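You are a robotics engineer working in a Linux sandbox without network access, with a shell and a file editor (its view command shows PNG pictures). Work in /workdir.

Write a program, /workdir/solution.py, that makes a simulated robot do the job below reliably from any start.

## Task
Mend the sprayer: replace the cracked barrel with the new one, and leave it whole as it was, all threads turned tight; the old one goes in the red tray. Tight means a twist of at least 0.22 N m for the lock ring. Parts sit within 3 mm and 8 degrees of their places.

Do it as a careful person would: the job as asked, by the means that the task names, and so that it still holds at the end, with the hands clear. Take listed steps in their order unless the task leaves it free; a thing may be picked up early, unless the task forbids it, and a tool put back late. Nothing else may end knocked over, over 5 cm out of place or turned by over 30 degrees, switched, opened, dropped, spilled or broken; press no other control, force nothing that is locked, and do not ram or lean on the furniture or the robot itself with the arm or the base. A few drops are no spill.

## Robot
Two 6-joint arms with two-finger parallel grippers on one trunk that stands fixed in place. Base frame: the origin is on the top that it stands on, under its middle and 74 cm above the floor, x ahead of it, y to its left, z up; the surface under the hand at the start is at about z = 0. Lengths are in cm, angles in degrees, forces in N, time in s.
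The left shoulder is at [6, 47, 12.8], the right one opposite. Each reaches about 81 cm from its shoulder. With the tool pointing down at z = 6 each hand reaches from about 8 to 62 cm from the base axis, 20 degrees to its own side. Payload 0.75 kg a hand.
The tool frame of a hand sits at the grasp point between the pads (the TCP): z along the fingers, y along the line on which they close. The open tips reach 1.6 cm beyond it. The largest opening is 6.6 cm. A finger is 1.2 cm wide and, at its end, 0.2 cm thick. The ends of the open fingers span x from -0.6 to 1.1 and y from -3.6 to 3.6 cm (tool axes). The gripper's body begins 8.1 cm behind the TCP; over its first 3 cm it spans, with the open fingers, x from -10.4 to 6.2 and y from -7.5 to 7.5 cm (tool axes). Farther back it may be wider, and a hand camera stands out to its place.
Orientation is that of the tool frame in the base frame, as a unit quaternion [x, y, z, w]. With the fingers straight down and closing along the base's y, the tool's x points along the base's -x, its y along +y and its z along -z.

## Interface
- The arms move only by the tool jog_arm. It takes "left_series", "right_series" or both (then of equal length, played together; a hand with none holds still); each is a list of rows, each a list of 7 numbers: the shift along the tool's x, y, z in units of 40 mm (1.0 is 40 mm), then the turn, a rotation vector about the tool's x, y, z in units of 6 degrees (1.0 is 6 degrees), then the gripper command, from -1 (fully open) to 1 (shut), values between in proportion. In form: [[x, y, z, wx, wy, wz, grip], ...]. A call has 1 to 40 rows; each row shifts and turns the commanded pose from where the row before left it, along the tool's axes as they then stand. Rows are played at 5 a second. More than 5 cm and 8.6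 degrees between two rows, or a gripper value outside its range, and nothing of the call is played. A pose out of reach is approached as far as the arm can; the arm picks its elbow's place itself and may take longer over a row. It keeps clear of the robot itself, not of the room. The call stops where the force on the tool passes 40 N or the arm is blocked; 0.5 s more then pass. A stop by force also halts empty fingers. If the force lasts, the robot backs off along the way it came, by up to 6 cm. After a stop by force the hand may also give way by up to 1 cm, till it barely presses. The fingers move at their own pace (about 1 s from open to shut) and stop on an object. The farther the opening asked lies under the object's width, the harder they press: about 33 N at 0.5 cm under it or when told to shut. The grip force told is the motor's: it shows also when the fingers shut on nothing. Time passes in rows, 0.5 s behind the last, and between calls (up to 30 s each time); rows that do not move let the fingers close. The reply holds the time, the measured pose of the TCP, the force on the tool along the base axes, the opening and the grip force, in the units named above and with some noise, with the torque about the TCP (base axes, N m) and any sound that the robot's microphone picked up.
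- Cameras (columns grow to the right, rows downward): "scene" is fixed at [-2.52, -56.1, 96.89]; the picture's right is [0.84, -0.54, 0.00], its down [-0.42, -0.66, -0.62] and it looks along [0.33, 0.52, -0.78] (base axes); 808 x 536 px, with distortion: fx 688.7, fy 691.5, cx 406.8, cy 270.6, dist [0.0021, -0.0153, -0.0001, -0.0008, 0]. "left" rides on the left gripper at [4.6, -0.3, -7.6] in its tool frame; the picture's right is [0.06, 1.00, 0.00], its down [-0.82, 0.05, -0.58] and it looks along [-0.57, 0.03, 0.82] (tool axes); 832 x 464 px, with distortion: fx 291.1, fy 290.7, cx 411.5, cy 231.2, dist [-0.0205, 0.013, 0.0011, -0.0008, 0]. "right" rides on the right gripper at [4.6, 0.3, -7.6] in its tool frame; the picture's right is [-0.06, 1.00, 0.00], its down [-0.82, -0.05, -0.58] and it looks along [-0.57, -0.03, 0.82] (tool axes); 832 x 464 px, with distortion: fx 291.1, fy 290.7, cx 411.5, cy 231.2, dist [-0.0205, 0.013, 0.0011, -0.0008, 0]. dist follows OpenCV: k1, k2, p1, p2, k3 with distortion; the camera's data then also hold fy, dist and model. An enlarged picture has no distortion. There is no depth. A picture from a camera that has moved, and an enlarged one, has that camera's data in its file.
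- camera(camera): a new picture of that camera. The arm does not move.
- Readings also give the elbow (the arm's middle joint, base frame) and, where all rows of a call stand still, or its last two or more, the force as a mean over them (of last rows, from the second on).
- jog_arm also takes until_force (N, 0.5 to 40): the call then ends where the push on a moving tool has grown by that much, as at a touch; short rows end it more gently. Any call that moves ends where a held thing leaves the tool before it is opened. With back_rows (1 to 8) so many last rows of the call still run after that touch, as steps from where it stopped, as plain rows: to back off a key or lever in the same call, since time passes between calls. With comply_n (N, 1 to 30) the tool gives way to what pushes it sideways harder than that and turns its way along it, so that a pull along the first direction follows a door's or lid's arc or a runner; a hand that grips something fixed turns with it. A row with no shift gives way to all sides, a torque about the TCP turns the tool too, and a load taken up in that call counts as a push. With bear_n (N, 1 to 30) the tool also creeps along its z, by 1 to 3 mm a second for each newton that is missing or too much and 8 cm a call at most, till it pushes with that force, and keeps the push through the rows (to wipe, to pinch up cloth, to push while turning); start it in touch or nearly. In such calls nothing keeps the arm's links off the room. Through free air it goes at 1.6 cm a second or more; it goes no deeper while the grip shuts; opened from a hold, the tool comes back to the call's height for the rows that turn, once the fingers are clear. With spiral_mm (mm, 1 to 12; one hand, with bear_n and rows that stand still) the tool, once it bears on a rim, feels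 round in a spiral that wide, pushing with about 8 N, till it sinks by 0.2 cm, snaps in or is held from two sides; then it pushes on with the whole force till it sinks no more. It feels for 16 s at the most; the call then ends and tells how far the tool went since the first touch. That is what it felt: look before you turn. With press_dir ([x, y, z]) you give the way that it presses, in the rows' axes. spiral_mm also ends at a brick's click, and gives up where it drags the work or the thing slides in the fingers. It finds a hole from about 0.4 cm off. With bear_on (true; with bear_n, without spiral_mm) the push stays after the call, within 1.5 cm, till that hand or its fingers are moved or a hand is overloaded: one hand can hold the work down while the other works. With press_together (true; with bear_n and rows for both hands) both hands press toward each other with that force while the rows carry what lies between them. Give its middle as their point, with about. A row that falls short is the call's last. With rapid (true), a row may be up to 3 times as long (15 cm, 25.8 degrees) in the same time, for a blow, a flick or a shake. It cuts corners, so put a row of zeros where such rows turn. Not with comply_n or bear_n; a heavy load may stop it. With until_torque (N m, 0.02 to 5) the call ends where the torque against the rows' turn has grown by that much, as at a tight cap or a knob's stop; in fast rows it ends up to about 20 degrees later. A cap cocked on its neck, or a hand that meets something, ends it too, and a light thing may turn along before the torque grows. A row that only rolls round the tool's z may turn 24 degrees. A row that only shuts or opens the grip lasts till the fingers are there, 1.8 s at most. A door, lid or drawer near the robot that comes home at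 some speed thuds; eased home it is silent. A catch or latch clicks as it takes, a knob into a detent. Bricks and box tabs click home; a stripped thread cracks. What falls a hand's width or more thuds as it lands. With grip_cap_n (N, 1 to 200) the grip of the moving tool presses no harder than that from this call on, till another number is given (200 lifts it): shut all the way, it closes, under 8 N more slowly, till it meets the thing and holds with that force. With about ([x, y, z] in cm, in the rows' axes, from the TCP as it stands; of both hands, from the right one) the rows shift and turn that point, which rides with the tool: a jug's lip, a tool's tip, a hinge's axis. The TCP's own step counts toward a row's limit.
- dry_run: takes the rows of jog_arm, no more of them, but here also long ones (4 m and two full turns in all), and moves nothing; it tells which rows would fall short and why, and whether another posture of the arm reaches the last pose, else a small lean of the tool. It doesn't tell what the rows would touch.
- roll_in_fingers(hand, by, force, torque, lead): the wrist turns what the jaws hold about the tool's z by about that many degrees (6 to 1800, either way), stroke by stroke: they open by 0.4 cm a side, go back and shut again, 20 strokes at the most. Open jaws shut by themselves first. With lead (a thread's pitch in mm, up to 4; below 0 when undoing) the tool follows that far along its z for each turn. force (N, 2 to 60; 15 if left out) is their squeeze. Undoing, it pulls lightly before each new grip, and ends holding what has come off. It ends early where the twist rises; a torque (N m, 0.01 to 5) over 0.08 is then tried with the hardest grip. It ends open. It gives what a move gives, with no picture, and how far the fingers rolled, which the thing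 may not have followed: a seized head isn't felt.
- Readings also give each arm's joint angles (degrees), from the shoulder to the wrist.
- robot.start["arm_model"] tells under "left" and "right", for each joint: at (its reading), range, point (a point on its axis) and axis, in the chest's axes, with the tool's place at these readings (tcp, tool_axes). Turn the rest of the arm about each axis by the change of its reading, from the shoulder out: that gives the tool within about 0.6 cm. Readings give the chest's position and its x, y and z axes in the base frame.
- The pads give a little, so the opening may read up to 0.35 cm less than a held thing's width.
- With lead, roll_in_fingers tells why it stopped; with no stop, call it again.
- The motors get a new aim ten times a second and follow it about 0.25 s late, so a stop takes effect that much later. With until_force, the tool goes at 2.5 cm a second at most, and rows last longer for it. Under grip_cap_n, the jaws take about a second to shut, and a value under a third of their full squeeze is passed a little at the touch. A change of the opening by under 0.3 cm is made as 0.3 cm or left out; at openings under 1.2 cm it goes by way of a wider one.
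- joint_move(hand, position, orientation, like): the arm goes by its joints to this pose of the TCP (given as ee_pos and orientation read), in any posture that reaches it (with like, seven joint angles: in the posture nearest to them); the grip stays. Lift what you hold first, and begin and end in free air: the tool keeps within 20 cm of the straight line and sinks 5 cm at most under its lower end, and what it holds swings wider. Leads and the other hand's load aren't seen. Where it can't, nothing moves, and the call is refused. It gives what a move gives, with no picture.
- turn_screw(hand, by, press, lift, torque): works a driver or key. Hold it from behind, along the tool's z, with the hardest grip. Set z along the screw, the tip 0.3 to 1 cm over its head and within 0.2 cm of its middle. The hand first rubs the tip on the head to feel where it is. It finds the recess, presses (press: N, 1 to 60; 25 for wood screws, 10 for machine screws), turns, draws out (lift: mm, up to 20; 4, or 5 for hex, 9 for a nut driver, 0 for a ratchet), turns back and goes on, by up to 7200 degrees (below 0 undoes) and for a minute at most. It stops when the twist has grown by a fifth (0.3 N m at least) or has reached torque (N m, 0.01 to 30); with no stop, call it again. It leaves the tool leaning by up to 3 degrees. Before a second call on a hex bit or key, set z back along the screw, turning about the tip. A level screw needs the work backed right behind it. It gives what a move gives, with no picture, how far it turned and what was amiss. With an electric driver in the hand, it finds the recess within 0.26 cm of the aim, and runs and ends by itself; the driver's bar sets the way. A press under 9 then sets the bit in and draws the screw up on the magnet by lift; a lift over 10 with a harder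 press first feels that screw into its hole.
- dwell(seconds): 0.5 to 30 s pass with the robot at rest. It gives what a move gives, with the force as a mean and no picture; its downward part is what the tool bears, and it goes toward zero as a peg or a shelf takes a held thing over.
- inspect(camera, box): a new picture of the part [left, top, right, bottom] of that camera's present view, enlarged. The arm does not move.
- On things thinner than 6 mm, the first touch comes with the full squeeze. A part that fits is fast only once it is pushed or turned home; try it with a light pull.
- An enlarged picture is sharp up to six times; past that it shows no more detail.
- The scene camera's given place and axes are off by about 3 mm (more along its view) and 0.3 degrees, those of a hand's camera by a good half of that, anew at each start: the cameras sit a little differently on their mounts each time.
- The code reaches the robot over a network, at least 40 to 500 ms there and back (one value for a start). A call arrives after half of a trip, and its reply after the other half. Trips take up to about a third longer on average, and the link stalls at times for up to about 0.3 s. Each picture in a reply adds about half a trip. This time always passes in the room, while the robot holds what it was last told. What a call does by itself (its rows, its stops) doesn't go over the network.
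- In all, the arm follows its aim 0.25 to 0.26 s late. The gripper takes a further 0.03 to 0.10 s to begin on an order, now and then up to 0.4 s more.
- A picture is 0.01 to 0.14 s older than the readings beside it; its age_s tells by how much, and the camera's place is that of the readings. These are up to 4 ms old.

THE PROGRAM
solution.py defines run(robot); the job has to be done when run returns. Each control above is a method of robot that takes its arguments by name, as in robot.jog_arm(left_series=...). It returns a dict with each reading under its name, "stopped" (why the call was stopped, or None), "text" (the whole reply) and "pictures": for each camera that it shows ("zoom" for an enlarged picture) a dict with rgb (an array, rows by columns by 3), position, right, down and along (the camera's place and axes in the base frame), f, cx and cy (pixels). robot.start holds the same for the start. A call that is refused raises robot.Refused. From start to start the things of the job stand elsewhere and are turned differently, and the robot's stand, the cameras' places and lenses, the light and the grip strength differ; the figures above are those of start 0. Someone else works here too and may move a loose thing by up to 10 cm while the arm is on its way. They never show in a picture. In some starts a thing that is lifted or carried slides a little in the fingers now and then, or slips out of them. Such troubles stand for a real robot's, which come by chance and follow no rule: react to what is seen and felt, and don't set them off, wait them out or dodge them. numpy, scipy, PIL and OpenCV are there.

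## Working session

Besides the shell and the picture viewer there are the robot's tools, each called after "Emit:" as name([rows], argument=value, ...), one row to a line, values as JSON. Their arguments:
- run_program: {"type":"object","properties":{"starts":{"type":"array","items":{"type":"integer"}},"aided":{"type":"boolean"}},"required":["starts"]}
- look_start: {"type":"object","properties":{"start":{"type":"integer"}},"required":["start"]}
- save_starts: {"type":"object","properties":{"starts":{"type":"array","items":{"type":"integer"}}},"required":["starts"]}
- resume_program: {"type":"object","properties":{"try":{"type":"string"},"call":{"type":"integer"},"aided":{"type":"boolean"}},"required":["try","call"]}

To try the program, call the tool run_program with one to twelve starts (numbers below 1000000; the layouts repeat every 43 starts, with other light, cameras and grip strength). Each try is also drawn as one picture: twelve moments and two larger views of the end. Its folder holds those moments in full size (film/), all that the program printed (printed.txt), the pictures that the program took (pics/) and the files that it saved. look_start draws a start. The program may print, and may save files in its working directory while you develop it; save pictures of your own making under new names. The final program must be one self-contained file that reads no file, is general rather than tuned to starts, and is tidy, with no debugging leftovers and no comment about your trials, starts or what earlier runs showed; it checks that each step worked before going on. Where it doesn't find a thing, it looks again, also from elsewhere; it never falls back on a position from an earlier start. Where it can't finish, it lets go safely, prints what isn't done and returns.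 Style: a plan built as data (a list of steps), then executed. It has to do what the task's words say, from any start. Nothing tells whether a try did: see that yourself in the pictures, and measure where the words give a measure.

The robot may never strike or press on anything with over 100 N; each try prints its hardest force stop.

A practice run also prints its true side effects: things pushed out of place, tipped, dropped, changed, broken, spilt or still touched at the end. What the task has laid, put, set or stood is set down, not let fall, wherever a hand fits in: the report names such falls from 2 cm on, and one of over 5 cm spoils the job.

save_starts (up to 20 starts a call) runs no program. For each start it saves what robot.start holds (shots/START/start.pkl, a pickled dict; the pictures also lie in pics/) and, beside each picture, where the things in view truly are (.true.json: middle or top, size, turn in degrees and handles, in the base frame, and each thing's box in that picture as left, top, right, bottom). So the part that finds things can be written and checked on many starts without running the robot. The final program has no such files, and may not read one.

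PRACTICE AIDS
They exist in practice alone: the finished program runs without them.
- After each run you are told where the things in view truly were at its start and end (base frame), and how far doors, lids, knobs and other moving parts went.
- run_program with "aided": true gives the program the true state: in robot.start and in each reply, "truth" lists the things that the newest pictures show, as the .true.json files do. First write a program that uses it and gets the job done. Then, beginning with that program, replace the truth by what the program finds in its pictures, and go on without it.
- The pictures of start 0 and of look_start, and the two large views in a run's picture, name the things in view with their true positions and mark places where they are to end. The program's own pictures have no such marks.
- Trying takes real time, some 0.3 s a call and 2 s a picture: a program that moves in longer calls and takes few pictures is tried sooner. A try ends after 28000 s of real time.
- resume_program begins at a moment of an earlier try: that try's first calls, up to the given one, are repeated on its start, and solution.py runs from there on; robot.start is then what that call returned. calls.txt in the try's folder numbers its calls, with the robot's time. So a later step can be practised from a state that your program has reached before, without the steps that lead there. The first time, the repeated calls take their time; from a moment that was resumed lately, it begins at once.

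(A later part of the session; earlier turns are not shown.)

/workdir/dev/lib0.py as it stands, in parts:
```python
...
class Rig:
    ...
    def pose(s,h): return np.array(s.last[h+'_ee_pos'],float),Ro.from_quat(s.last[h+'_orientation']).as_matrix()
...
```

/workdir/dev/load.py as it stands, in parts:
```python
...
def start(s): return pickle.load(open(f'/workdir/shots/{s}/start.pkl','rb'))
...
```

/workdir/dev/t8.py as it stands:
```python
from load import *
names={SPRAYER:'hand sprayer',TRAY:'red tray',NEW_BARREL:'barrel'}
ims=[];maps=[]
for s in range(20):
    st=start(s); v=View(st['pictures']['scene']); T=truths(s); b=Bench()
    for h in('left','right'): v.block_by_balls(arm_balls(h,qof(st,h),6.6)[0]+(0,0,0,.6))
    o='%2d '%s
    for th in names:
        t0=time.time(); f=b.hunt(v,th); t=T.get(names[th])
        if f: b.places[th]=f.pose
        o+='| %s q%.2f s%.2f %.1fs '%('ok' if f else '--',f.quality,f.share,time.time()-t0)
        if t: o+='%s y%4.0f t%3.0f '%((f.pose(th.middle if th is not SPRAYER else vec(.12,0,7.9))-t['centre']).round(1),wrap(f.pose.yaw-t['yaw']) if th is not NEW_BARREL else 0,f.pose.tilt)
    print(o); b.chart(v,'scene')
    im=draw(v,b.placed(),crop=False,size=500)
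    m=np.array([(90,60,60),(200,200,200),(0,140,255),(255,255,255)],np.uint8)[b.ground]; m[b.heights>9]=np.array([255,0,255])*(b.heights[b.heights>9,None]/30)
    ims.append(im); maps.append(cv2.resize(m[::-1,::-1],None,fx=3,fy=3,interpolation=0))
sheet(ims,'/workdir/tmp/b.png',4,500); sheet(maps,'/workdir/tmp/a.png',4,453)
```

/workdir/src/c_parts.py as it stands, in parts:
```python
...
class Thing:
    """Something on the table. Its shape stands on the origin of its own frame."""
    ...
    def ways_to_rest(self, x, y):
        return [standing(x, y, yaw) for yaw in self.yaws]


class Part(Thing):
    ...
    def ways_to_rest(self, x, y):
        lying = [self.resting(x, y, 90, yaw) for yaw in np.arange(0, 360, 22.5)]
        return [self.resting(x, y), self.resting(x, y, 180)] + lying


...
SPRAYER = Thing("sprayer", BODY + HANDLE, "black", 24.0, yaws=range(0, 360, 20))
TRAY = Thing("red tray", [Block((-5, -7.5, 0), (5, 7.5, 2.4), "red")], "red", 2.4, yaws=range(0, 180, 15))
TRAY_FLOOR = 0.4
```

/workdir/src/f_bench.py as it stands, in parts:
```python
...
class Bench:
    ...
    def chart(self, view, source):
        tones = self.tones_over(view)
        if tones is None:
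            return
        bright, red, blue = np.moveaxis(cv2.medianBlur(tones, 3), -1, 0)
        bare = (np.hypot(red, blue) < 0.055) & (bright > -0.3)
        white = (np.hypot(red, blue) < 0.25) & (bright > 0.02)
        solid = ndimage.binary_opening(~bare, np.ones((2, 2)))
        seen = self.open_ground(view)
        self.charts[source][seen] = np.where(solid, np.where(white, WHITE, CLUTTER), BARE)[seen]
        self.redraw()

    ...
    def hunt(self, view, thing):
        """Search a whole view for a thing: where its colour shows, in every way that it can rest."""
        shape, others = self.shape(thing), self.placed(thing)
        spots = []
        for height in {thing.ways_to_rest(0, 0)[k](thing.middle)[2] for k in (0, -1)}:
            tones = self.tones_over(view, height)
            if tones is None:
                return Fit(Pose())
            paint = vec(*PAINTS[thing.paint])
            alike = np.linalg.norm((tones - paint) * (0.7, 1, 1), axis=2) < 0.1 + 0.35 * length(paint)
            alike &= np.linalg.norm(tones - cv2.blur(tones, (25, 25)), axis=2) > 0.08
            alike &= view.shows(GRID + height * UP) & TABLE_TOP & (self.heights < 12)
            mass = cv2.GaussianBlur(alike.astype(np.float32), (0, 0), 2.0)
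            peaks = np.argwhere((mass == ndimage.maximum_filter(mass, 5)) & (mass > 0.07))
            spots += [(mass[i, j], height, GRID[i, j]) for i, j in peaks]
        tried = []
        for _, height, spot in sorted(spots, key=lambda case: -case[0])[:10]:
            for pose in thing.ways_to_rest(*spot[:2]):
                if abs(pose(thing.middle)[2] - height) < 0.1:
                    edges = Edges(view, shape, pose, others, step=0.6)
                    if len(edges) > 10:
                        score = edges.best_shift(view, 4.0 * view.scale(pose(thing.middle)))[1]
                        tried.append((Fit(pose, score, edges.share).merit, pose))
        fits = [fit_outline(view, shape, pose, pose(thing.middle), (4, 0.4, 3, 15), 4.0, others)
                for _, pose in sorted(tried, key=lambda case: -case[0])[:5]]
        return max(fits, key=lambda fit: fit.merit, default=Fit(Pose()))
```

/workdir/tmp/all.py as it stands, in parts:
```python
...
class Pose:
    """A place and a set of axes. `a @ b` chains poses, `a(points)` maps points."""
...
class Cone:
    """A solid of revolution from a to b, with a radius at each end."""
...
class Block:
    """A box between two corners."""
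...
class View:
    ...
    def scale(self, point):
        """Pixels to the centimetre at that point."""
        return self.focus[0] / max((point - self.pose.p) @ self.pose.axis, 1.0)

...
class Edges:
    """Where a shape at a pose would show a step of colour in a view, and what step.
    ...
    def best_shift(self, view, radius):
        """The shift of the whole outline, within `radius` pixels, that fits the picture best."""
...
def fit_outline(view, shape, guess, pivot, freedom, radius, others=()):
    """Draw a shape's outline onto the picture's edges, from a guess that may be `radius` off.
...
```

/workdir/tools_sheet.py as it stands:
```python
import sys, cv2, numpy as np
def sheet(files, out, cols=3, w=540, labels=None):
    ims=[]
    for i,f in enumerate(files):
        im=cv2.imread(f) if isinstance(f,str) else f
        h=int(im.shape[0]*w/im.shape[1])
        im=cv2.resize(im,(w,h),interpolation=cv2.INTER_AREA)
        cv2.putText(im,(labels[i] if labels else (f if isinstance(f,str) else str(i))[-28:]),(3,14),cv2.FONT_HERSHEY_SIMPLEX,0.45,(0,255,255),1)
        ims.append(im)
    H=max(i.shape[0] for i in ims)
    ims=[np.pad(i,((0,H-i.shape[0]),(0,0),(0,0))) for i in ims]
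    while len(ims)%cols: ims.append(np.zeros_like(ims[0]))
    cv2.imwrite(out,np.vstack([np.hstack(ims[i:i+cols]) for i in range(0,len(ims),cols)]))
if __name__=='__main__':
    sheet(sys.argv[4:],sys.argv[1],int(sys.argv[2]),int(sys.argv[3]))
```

```bash
cd /workdir; tail -30 runs/011_start0/printed.txt | cut -c1-260; tail -3 runs/011_start0/calls.txt; cat dev/t9.py | head -30; python3 - <<'E'
import sys; sys.path.insert(0,'dev')
from load import *
for s in range(20):
    T={}
    L=[]
    for c in('scene','left','right'):
        for t in json.load(open(f'/workdir/shots/{s}/pics/000_{c}.true.json'))['things']:
            T[t['name']]=t
            if t['name']=='leaflet' and (t['centre'],t['yaw']) not in L: L.append((t['centre'],t['yaw']))
    f=lambda n:(T[n]['centre'][:2],T[n]['yaw']) if n in T else None
    print(s,f('hand sprayer'),f('barrel'),f('red tray'),L)
print({k:type(v) for k,v in start(0).items()})
E
```

```text
   | time: 458.1 | ee_pos: [30.37, 14.27, 18.66] | mean force: [4.05, -5.43, 3.89] | moment: [0.25, 0.12, -0.03] | grip_width: 5.22 | gripper_force: 32.5
   | time: 460.0 | ee_pos: [30.33, 14.28, 18.28] | mean force: [3.63, -5.22, 4.15] | moment: [0.27, 0.15, 0.01] | grip_width: 5.22 | gripper_force: 33.0
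   | time: 461.9 | ee_pos: [30.34, 14.27, 17.85] | mean force: [3.05, -4.35, 3.5] | moment: [0.26, 0.09, -0.03] | grip_width: 5.22 | gripper_force: 32.4
   | time: 463.7 | ee_pos: [30.35, 14.21, 17.52] | mean force: [1.9, -3.65, 5.07] | moment: [0.22, 0.1, -0.02] | grip_width: 5.22 | gripper_force: 32.9
   | time: 465.6 | ee_pos: [30.31, 14.17, 17.02] | mean force: [0.96, -2.17, 5.59] | moment: [0.29, 0.36, 0.0] | grip_width: 5.22 | gripper_force: 33.7
   | time: 467.5 | ee_pos: [30.36, 14.15, 17.0] | mean force: [3.01, -4.42, 14.61] | moment: [0.27, 0.44, 0.0] | grip_width: 5.21 | gripper_force: 32.5
  TRUTH ring on [('hand sprayer', [30.4, 14.0, 7.9], -92.0, 0), ('barrel', [23.5, -10.9, 5.3], 38.0, 0), ('pump plunger', [23.8, 34.1, 4.5], -95.0, 0), ('dosing cup', [18.0, 27.7, 2.1], -98.0, 0), ('lock ring', [30.4, 14.1, 16.5], 78.0, 0), ('cracked barrel', 
  roll 180 476.0 [30.35, 14.11, 16.81] q7 -6.2 F [1.2, -1.9, 12.5] M [0.02, 0.76, 0.06] w 5.22 | R [0.2, 0.2, -1.0] 0.0 []
  TRUTH turned [('lock ring', [30.4, 14.1, 16.3], -101.0, 0)]
[15.0, 17.6]
  roll -180 480.9 [30.35, 14.34, 16.05] q7 172.9 F [-1.0, 1.5, -0.1] M [-0.11, -0.1, -0.02] w 6.59 | R [0.4, 0.7, -0.6] 0.01 []
  roll 180 490.3 [30.28, 14.18, 15.92] q7 -6.3 F [-1.0, -1.3, 2.9] M [0.25, 0.13, 0.03] w 5.21 | R [0.1, 1.3, -1.2] -0.07 []
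  TRUTH turned [('hand sprayer', [30.3, 14.1, 8.0], -92.0, 1), ('lock ring', [30.2, 14.3, 16.2], 79.0, 1), ('cracked barrel', [30.2, 14.3, 12.7], -92.0, 1)]
[14.9, 17.6]
  roll -180 495.3 [30.37, 14.22, 15.7] q7 173.1 F [-1.0, 1.1, 0.8] M [-0.1, -0.1, 0.03] w 6.59 | R [0.3, 2.2, -0.9] -0.04 []
  roll 180 498.6 [30.47, 14.27, 15.67] q7 172.3 F [1.5, -1.4, 0.1] M [0.14, 0.15, -0.06] w 5.62 | R [-2.2, -0.2, -1.7] 0.14 ['stopped in row 3 (left hand): the torque grew by the amount asked; the commanded pose is now the measured one']
  TRUTH turned [('hand sprayer', [30.4, 14.2, 8.0], -97.0, 1), ('barrel', [23.4, -10.9, 5.3], 38.0, 1), ('lock ring', [30.4, 14.4, 16.2], 74.0, 1), ('cracked barrel', [30.4, 14.4, 12.6], -97.0, 1)]
[14.9, 17.6]
  roll 1.5 501.1 [30.48, 14.28, 15.67] q7 172.7 F [0.0, -0.1, -0.4] M [0.09, 0.1, 0.17] w 5.62 | R [-2.0, -1.5, -1.1] 0.05 []
  roll 1.5 502.8 [30.52, 14.29, 15.67] q7 172.3 F [2.8, -4.3, 1.0] M [0.18, 0.16, 0.38] w 5.6 | R [-2.1, -0.8, -0.7] -0.09 []
  roll 1.5 504.4 [30.54, 14.27, 15.67] q7 171.8 F [1.2, -1.4, -0.4] M [-0.14, 0.16, 0.53] w 5.62 | R [-1.6, 0.4, -1.1] -0.13 []
  TRUTH tight [('hand sprayer', [30.5, 14.2, 8.0], -97.0, 1), ('lock ring', [30.5, 14.4, 16.2], 73.0, 1), ('cracked barrel', [30.5, 14.4, 12.6], -97.0, 1)]
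{'name': 'lock ring', 'centre': [30.5, 14.4, 16.2], 'size': [5.5, 5.5, 2.6], 'yaw': 73.0, 'tilt': 1, 'foot_top_z': [14.9, 17.6]}
314 502.8 s jog_arm
315 504.4 s jog_arm
316 504.9 s inspect
from load import *
LX={0:50.4,1:48.8,2:51.6,5:45,6:50.4,7:46,8:36.5,9:50.7,10:50.5,13:49.7,14:39,15:38.4,16:49.5,17:41,18:43.5,19:40.6}
for s in range(20):
    st=start(s); v=View(st['pictures']['scene']); T=truths(s); b=Bench()
    for h in('left','right'): v.block_by_balls(arm_balls(h,qof(st,h),6.6)[0]+(0,0,0,.6))
    b.places[SPRAYER]=standing(*T['hand sprayer']['centre'][:2],T['hand sprayer']['yaw'])
    t=cv2.medianBlur(b.tones_over(v),3); og=b.open_ground(v); x0=LX.get(s,52); y0=T['hand sprayer']['centre'][1]
    tab=og&(GRID_X>-5)&(GRID_X<x0-4)&(GRID_Y>-5)&(np.hypot(t[...,1],t[...,2])<.12); lf=og&(GRID_X>x0+3)&(GRID_X<x0+14)&(abs(GRID_Y-5)<14)
    w=t[...,1]-t[...,2]
    P=lambda a,m,q:np.percentile(a[m],q) if m.sum() else 0
    print('%2d table b'%s,P(t[...,0],tab,[1,50,99]),'w',P(w,tab,[1,50,99])*10,'| leaf b',P(t[...,0],lf,[30,60,90]),'w',P(w,lf,[5,30,60])*10,'r',P(t[...,1],lf,[5,50])*10,'rt',P(t[...,1],tab,[1,99])*10)
0 ([31.4, 7.7], -76.0) ([23.5, -10.9], 38.0) ([37.3, 30.0], -123.0) [([61.5, -40.0, 13.3], -90.0), ([60.1, 5.3, 13.3], -91.0)]
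1 ([25.2, 6.7], -67.0) ([23.5, -9.2], 162.0) ([31.3, 32.6], -97.0) [([58.5, 15.3, 13.3], -99.0), ([61.5, -40.0, 13.3], -90.0)]
2 ([43.6, -7.6], -82.0) ([30.2, -14.0], -79.0) ([23.0, 8.6], 1.0) [([61.3, 2.0, 13.3], -90.0)]
3 ([34.5, -6.0], -83.0) ([20.7, -16.7], -68.0) ([32.7, 18.4], -116.0) [([58.8, -8.2, 13.3], -82.0), ([62.5, 51.0, 69.3], -90.0)]
4 ([23.2, -13.6], -69.0) ([37.1, -16.9], -42.0) None []
5 ([31.3, 7.9], -83.0) ([18.1, -6.4], -87.0) ([32.6, 30.6], -64.0) [([54.6, 21.3, 13.3], -85.0), ([56.5, -40.0, 13.3], -90.0)]
6 ([22.9, -5.7], -87.0) ([33.7, 0.7], -129.0) ([28.5, 15.5], -103.0) [([60.0, -7.8, 13.3], -90.0)]
7 ([22.7, 3.0], -89.0) ([33.2, 7.6], 112.0) ([33.4, 33.0], -55.0) [([55.6, 21.2, 13.3], -92.0), ([56.5, -40.0, 13.3], -90.0)]
8 ([26.1, 1.4], -85.0) ([8.2, -7.9], -165.0) ([16.1, 27.7], -114.0) [([51.5, -45.0, 13.3], -90.0), ([46.2, 0.0, 13.3], -88.0)]
9 ([27.7, 5.6], -98.0) ([45.1, -4.1], 31.0) ([35.2, 31.0], -90.0) [([61.5, -45.0, 13.3], -90.0), ([60.4, 10.5, 13.3], -88.0)]
10 ([23.4, 1.4], -65.0) ([44.1, 9.7], 7.0) ([32.0, 25.3], -95.0) [([61.5, -45.0, 13.3], -90.0), ([60.2, 8.9, 13.3], -90.0)]
11 ([20.2, -18.5], -77.0) ([26.1, -34.0], 24.0) None [([56.5, -60.0, 13.3], -90.0), ([57.5, 46.0, 69.3], -90.0)]
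12 ([30.2, -7.3], -149.0) ([37.1, -21.5], -96.0) None [([58.6, -13.1, 13.3], -90.0), ([62.5, 46.0, 69.3], -90.0)]
13 ([28.3, 10.2], -99.0) ([28.9, -13.5], -73.0) ([27.5, 31.4], -123.0) [([61.5, -40.0, 13.3], -90.0), ([59.4, 4.6, 13.3], -89.0)]
14 ([27.3, -1.8], -97.0) ([4.3, -9.9], 109.0) ([17.9, 24.6], -102.0) [([51.5, -50.0, 13.3], -90.0), ([48.7, -0.8, 13.3], -93.0)]
15 ([17.6, -1.2], -19.0) ([8.0, -15.1], 177.0) ([24.8, 22.2], -73.0) [([48.1, 10.9, 13.3], -93.0), ([51.5, -50.0, 13.3], -90.0)]
16 ([35.1, 7.8], -136.0) ([30.3, -9.3], 89.0) ([26.6, 27.8], -89.0) [([61.5, -45.0, 13.3], -90.0), ([59.2, 8.6, 13.3], -92.0)]
17 ([24.2, -0.4], -119.0) ([28.2, -27.3], -180.0) ([13.6, 22.7], -58.0) [([51.5, -50.0, 13.3], -90.0), ([50.7, 7.3, 13.3], -91.0)]
18 ([30.2, -5.1], -98.0) ([35.1, -21.7], -139.0) ([20.3, 15.9], -81.0) [([53.2, 2.2, 13.3], -85.0)]
19 ([31.2, 5.1], -98.0) ([17.9, 2.3], 142.0) ([23.8, 30.5], -106.0) [([51.5, -45.0, 13.3], -90.0), ([50.3, 7.4, 13.3], -93.0)]
{'stopped': <class 'NoneType'>, 'text': <class 'str'>, 'time': <class 'float'>, 'left_ee_pos': <class 'list'>, 'left_orientation': <class 'list'>, 'left_contact_force': <class 'list'>, 'left_moment': <class 'list'>, 'left_grip_width': <class 'float'>, 'left_gripper_force': <class 'float'>, 'left_joint angles': <class 'list'>, 'left_elbow': <class 'list'>, 'right_ee_pos': <class 'list'>, 'right_orientation': <class 'list'>, 'right_contact_force': <class 'list'>, 'right_moment': <class 'list'>, 'right_grip_width': <class 'float'>, 'right_gripper_force': <class 'float'>, 'right_joint angles': <class 'list'>, 'right_elbow': <class 'list'>, 'chest position': <class 'list'>, 'chest axes': <class 'list'>, 'pictures': <class 'dict'>, 'arm_model': <class 'dict'>}
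```

```bash
cd /workdir; python3 - <<'E'
import re
p='src/c_parts.py'; s=open(p).read()
s=s.replace('''TRAY = Thing("red tray", [Block((-5, -7.5, 0), (5, 7.5, 2.4), "red")], "red", 2.4, yaws=range(0, 180, 15))
''','''TRAY = Thing("red tray",
             [Block((-5, -6, 0), (5, 6, 2.4), "red"), Block((-3.5, -7.5, 0), (3.5, 7.5, 2.4), "red")]
             + [Cone((x, y, 0), (x, y, 2.4), 1.5, 1.5, "red") for x in (-3.5, 3.5) for y in (-6, 6)],
             "red", 2.4, yaws=range(0, 180, 15))
''')
open(p,'w').write(s)
p='src/f_bench.py'; s=open(p).read()
s=s.replace('''        bare = (np.hypot(red, blue) < 0.055) & (bright > -0.3)
        white = (np.hypot(red, blue) < 0.25) & (bright > 0.02)
''','''        tint = np.hypot(red, blue)
        white = (tint < 0.25) & (bright > 0.02) & (bright + 2 * red > 0.11)
        bare = (tint < 0.06) & (bright > -0.3) & ~white
''')
a=s.index('        tried = []')
s=s[:a]+'''
        def trial(pose):
            edges = Edges(view, shape, pose, others, step=0.6)
            if len(edges) < 10:
                return Fit(pose)
            return Fit(pose, edges.best_shift(view, 4.0 * view.scale(pose(thing.middle)))[1], edges.share)

        def best(fits, count):
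            return sorted(fits, key=lambda fit: -fit.merit)[:count]

        choices = [[pose for pose in thing.ways_to_rest(*spot[:2]) if abs(pose(thing.middle)[2] - height) < 0.1]
                   for _, height, spot in sorted(spots, key=lambda case: -case[0])[:40]]
        choices.sort(key=lambda poses: -max(trial(pose).merit for pose in poses[::5]))
        trials = best([trial(pose) for poses in choices[:6] for pose in poses], 6)
        fits = [fit_outline(view, shape, fit.pose, fit.pose(thing.middle), (4, 0.4, 1, 15), 4.0, others)
                for fit in trials]
        return best(fits + [Fit(Pose())], 1)[0]
'''
open(p,'w').write(s)
E
cd dev; time python3 t8.py
```

```text
 0 | ok q0.92 s1.00 5.4s [-0.7 -0.4 -0.1] y   0 t  0 | ok q0.89 s0.77 1.4s [-0.6 -0.2 -0.4] y 177 t  1 | ok q0.74 s1.00 0.6s [-0.5 -0.1 -0.2] y   0 t  1 
 1 | ok q0.89 s1.00 5.4s [ 0.4  0.5 -0. ] y  -0 t  0 | ok q0.98 s0.83 1.1s [ 1.1  1.6 -0.7] y-179 t  3 | ok q0.76 s1.00 0.7s [ 0.7  0.8 -0.3] y   0 t  1 
 2 | ok q0.95 s0.91 5.2s [ 0.1 -0.  -0.2] y   0 t  0 | ok q0.99 s1.00 0.7s [ 0.8  0.7 -1.3] y   0 t  3 | ok q0.72 s1.00 0.6s [ 0.7  0.2 -0.7] y   0 t  0 
 3 | ok q0.94 s1.00 6.8s [0.3 0.  0.1] y   1 t  0 | ok q0.96 s0.61 0.8s [ 0.6 -0.  -0.4] y 180 t  1 | ok q0.76 s1.00 0.5s [ 0.6 -0.7 -0.3] y   0 t  1 
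 4 | ok q0.90 s1.00 5.2s [-0.3  0.1  0. ] y  -0 t  0 | ok q1.00 s0.33 0.8s | ok q0.68 s1.00 0.7s [ 0.3 -0.6 -0.3] y   0 t  0 
 5 | ok q0.87 s1.00 5.7s [-0.   0.8 -0.2] y  -0 t  0 | ok q0.98 s0.83 0.5s [ 0.5  1.6 -0.6] y-180 t  3 | ok q0.58 s1.00 0.6s [ 0.   1.1 -0.5] y   0 t 90 
 6 | ok q0.84 s1.00 6.4s [-0.8 -1.  -0.2] y  -0 t  0 | ok q1.00 s0.75 1.0s [-0.4 -0.7 -0.6] y-180 t  4 | ok q0.78 s0.71 0.6s [ 1.7  2.6 -3.6] y   0 t 89 
 7 | ok q0.90 s1.00 5.8s [-0.4  0.1 -0.2] y   0 t  0 | ok q0.80 s0.86 1.0s [-0.2  0.8 -0.6] y-178 t  2 | ok q0.71 s0.91 0.7s [ 1.7  3.7 -3.6] y   0 t 89 
 8 | ok q0.96 s1.00 6.6s [-1.1 -0.4 -0.2] y  -0 t  0 | ok q0.76 s1.00 1.0s [-0.7  0.4 -0.9] y 180 t  3 | ok q0.76 s1.00 0.7s [-0.8 -0.2 -0.4] y   0 t  1 
 9 | ok q0.87 s1.00 5.3s [0.2 0.4 0.1] y  -0 t  0 | ok q0.94 s0.70 0.6s [ 1.   1.8 -0.5] y-180 t  3 | ok q0.89 s0.38 0.6s [ 5.4  5.5 -3.6] y   0 t 90 
10 | ok q0.82 s0.80 3.9s [-0.8 -0.3  0.1] y   0 t  0 | ok q0.96 s0.83 0.6s [-0.2  1.  -0.8] y-180 t  2 | ok q0.72 s1.00 0.6s [-0.3  0.5 -0.3] y   0 t  1 
11 | ok q0.91 s1.00 4.8s [ 0.   0.4 -0.1] y   0 t  0 | ok q0.99 s0.70 0.6s | ok q0.74 s0.59 0.4s [ 5.  -6.9 -3.6] y   0 t 90 
12 | ok q0.90 s1.00 5.6s [-0.4  1.6 -0. ] y   0 t  0 | -- q0.27 s0.61 0.4s | ok q0.86 s0.37 0.4s [ 2.2 -2.9 -3.7] y   0 t 90 
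13 | ok q0.96 s1.00 5.1s [ 0.2  0.4 -0.2] y  -0 t  0 | ok q0.99 s1.00 1.1s [ 0.8  1.2 -0.9] y 180 t  3 | ok q0.74 s1.00 0.7s [ 0.4  0.6 -0.2] y   0 t  1 
14 | ok q0.90 s1.00 4.9s [-0.2  0.1 -0.2] y   0 t  0 | ok q0.99 s1.00 0.7s [ 0.2  1.  -1. ] y 178 t  3 | ok q0.66 s1.00 0.4s [-0.2  0.3 -0.2] y   0 t  1 
15 | ok q0.86 s0.82 6.2s [0.2 0.3 0. ] y   1 t  0 | ok q0.89 s0.57 0.7s [ 0.8  0.7 -0.2] y-179 t  1 | ok q0.96 s0.35 0.7s [ 0.4  0.5 -0.2] y   0 t  1 
16 | ok q0.91 s1.00 5.5s [-0.4  0.3 -0.4] y   1 t  0 | ok q0.94 s1.00 0.9s [-0.1  1.1 -1. ] y-179 t  4 | ok q0.67 s1.00 0.7s [-0.2  0.7 -0.7] y   0 t  1 
17 | ok q0.96 s1.00 5.8s [ 0.3  0.3 -0. ] y   0 t  0 | ok q0.93 s1.00 1.0s [ 0.8  1.3 -0.7] y 180 t  2 | ok q0.90 s0.32 0.6s [ 0.6 -0.1 -0.4] y   0 t 90 
18 | ok q0.86 s1.00 5.3s [ 0.1  0.1 -0. ] y  -0 t  0 | ok q1.00 s1.00 1.2s [ 0.4 -0.  -0.8] y 180 t  1 | ok q0.75 s1.00 0.6s [ 0.3 -0.  -0.2] y   0 t  0 
19 | ok q0.94 s1.00 4.6s [ 0.3  0.2 -0. ] y  -0 t  0 | ok q0.99 s1.00 0.6s [ 1.   1.2 -0.8] y-178 t  3 | ok q0.77 s1.00 0.4s [ 0.8  0.4 -0.2] y   0 t  1 
real	2m23.762s
user	2m26.036s
sys	0m2.338s
```

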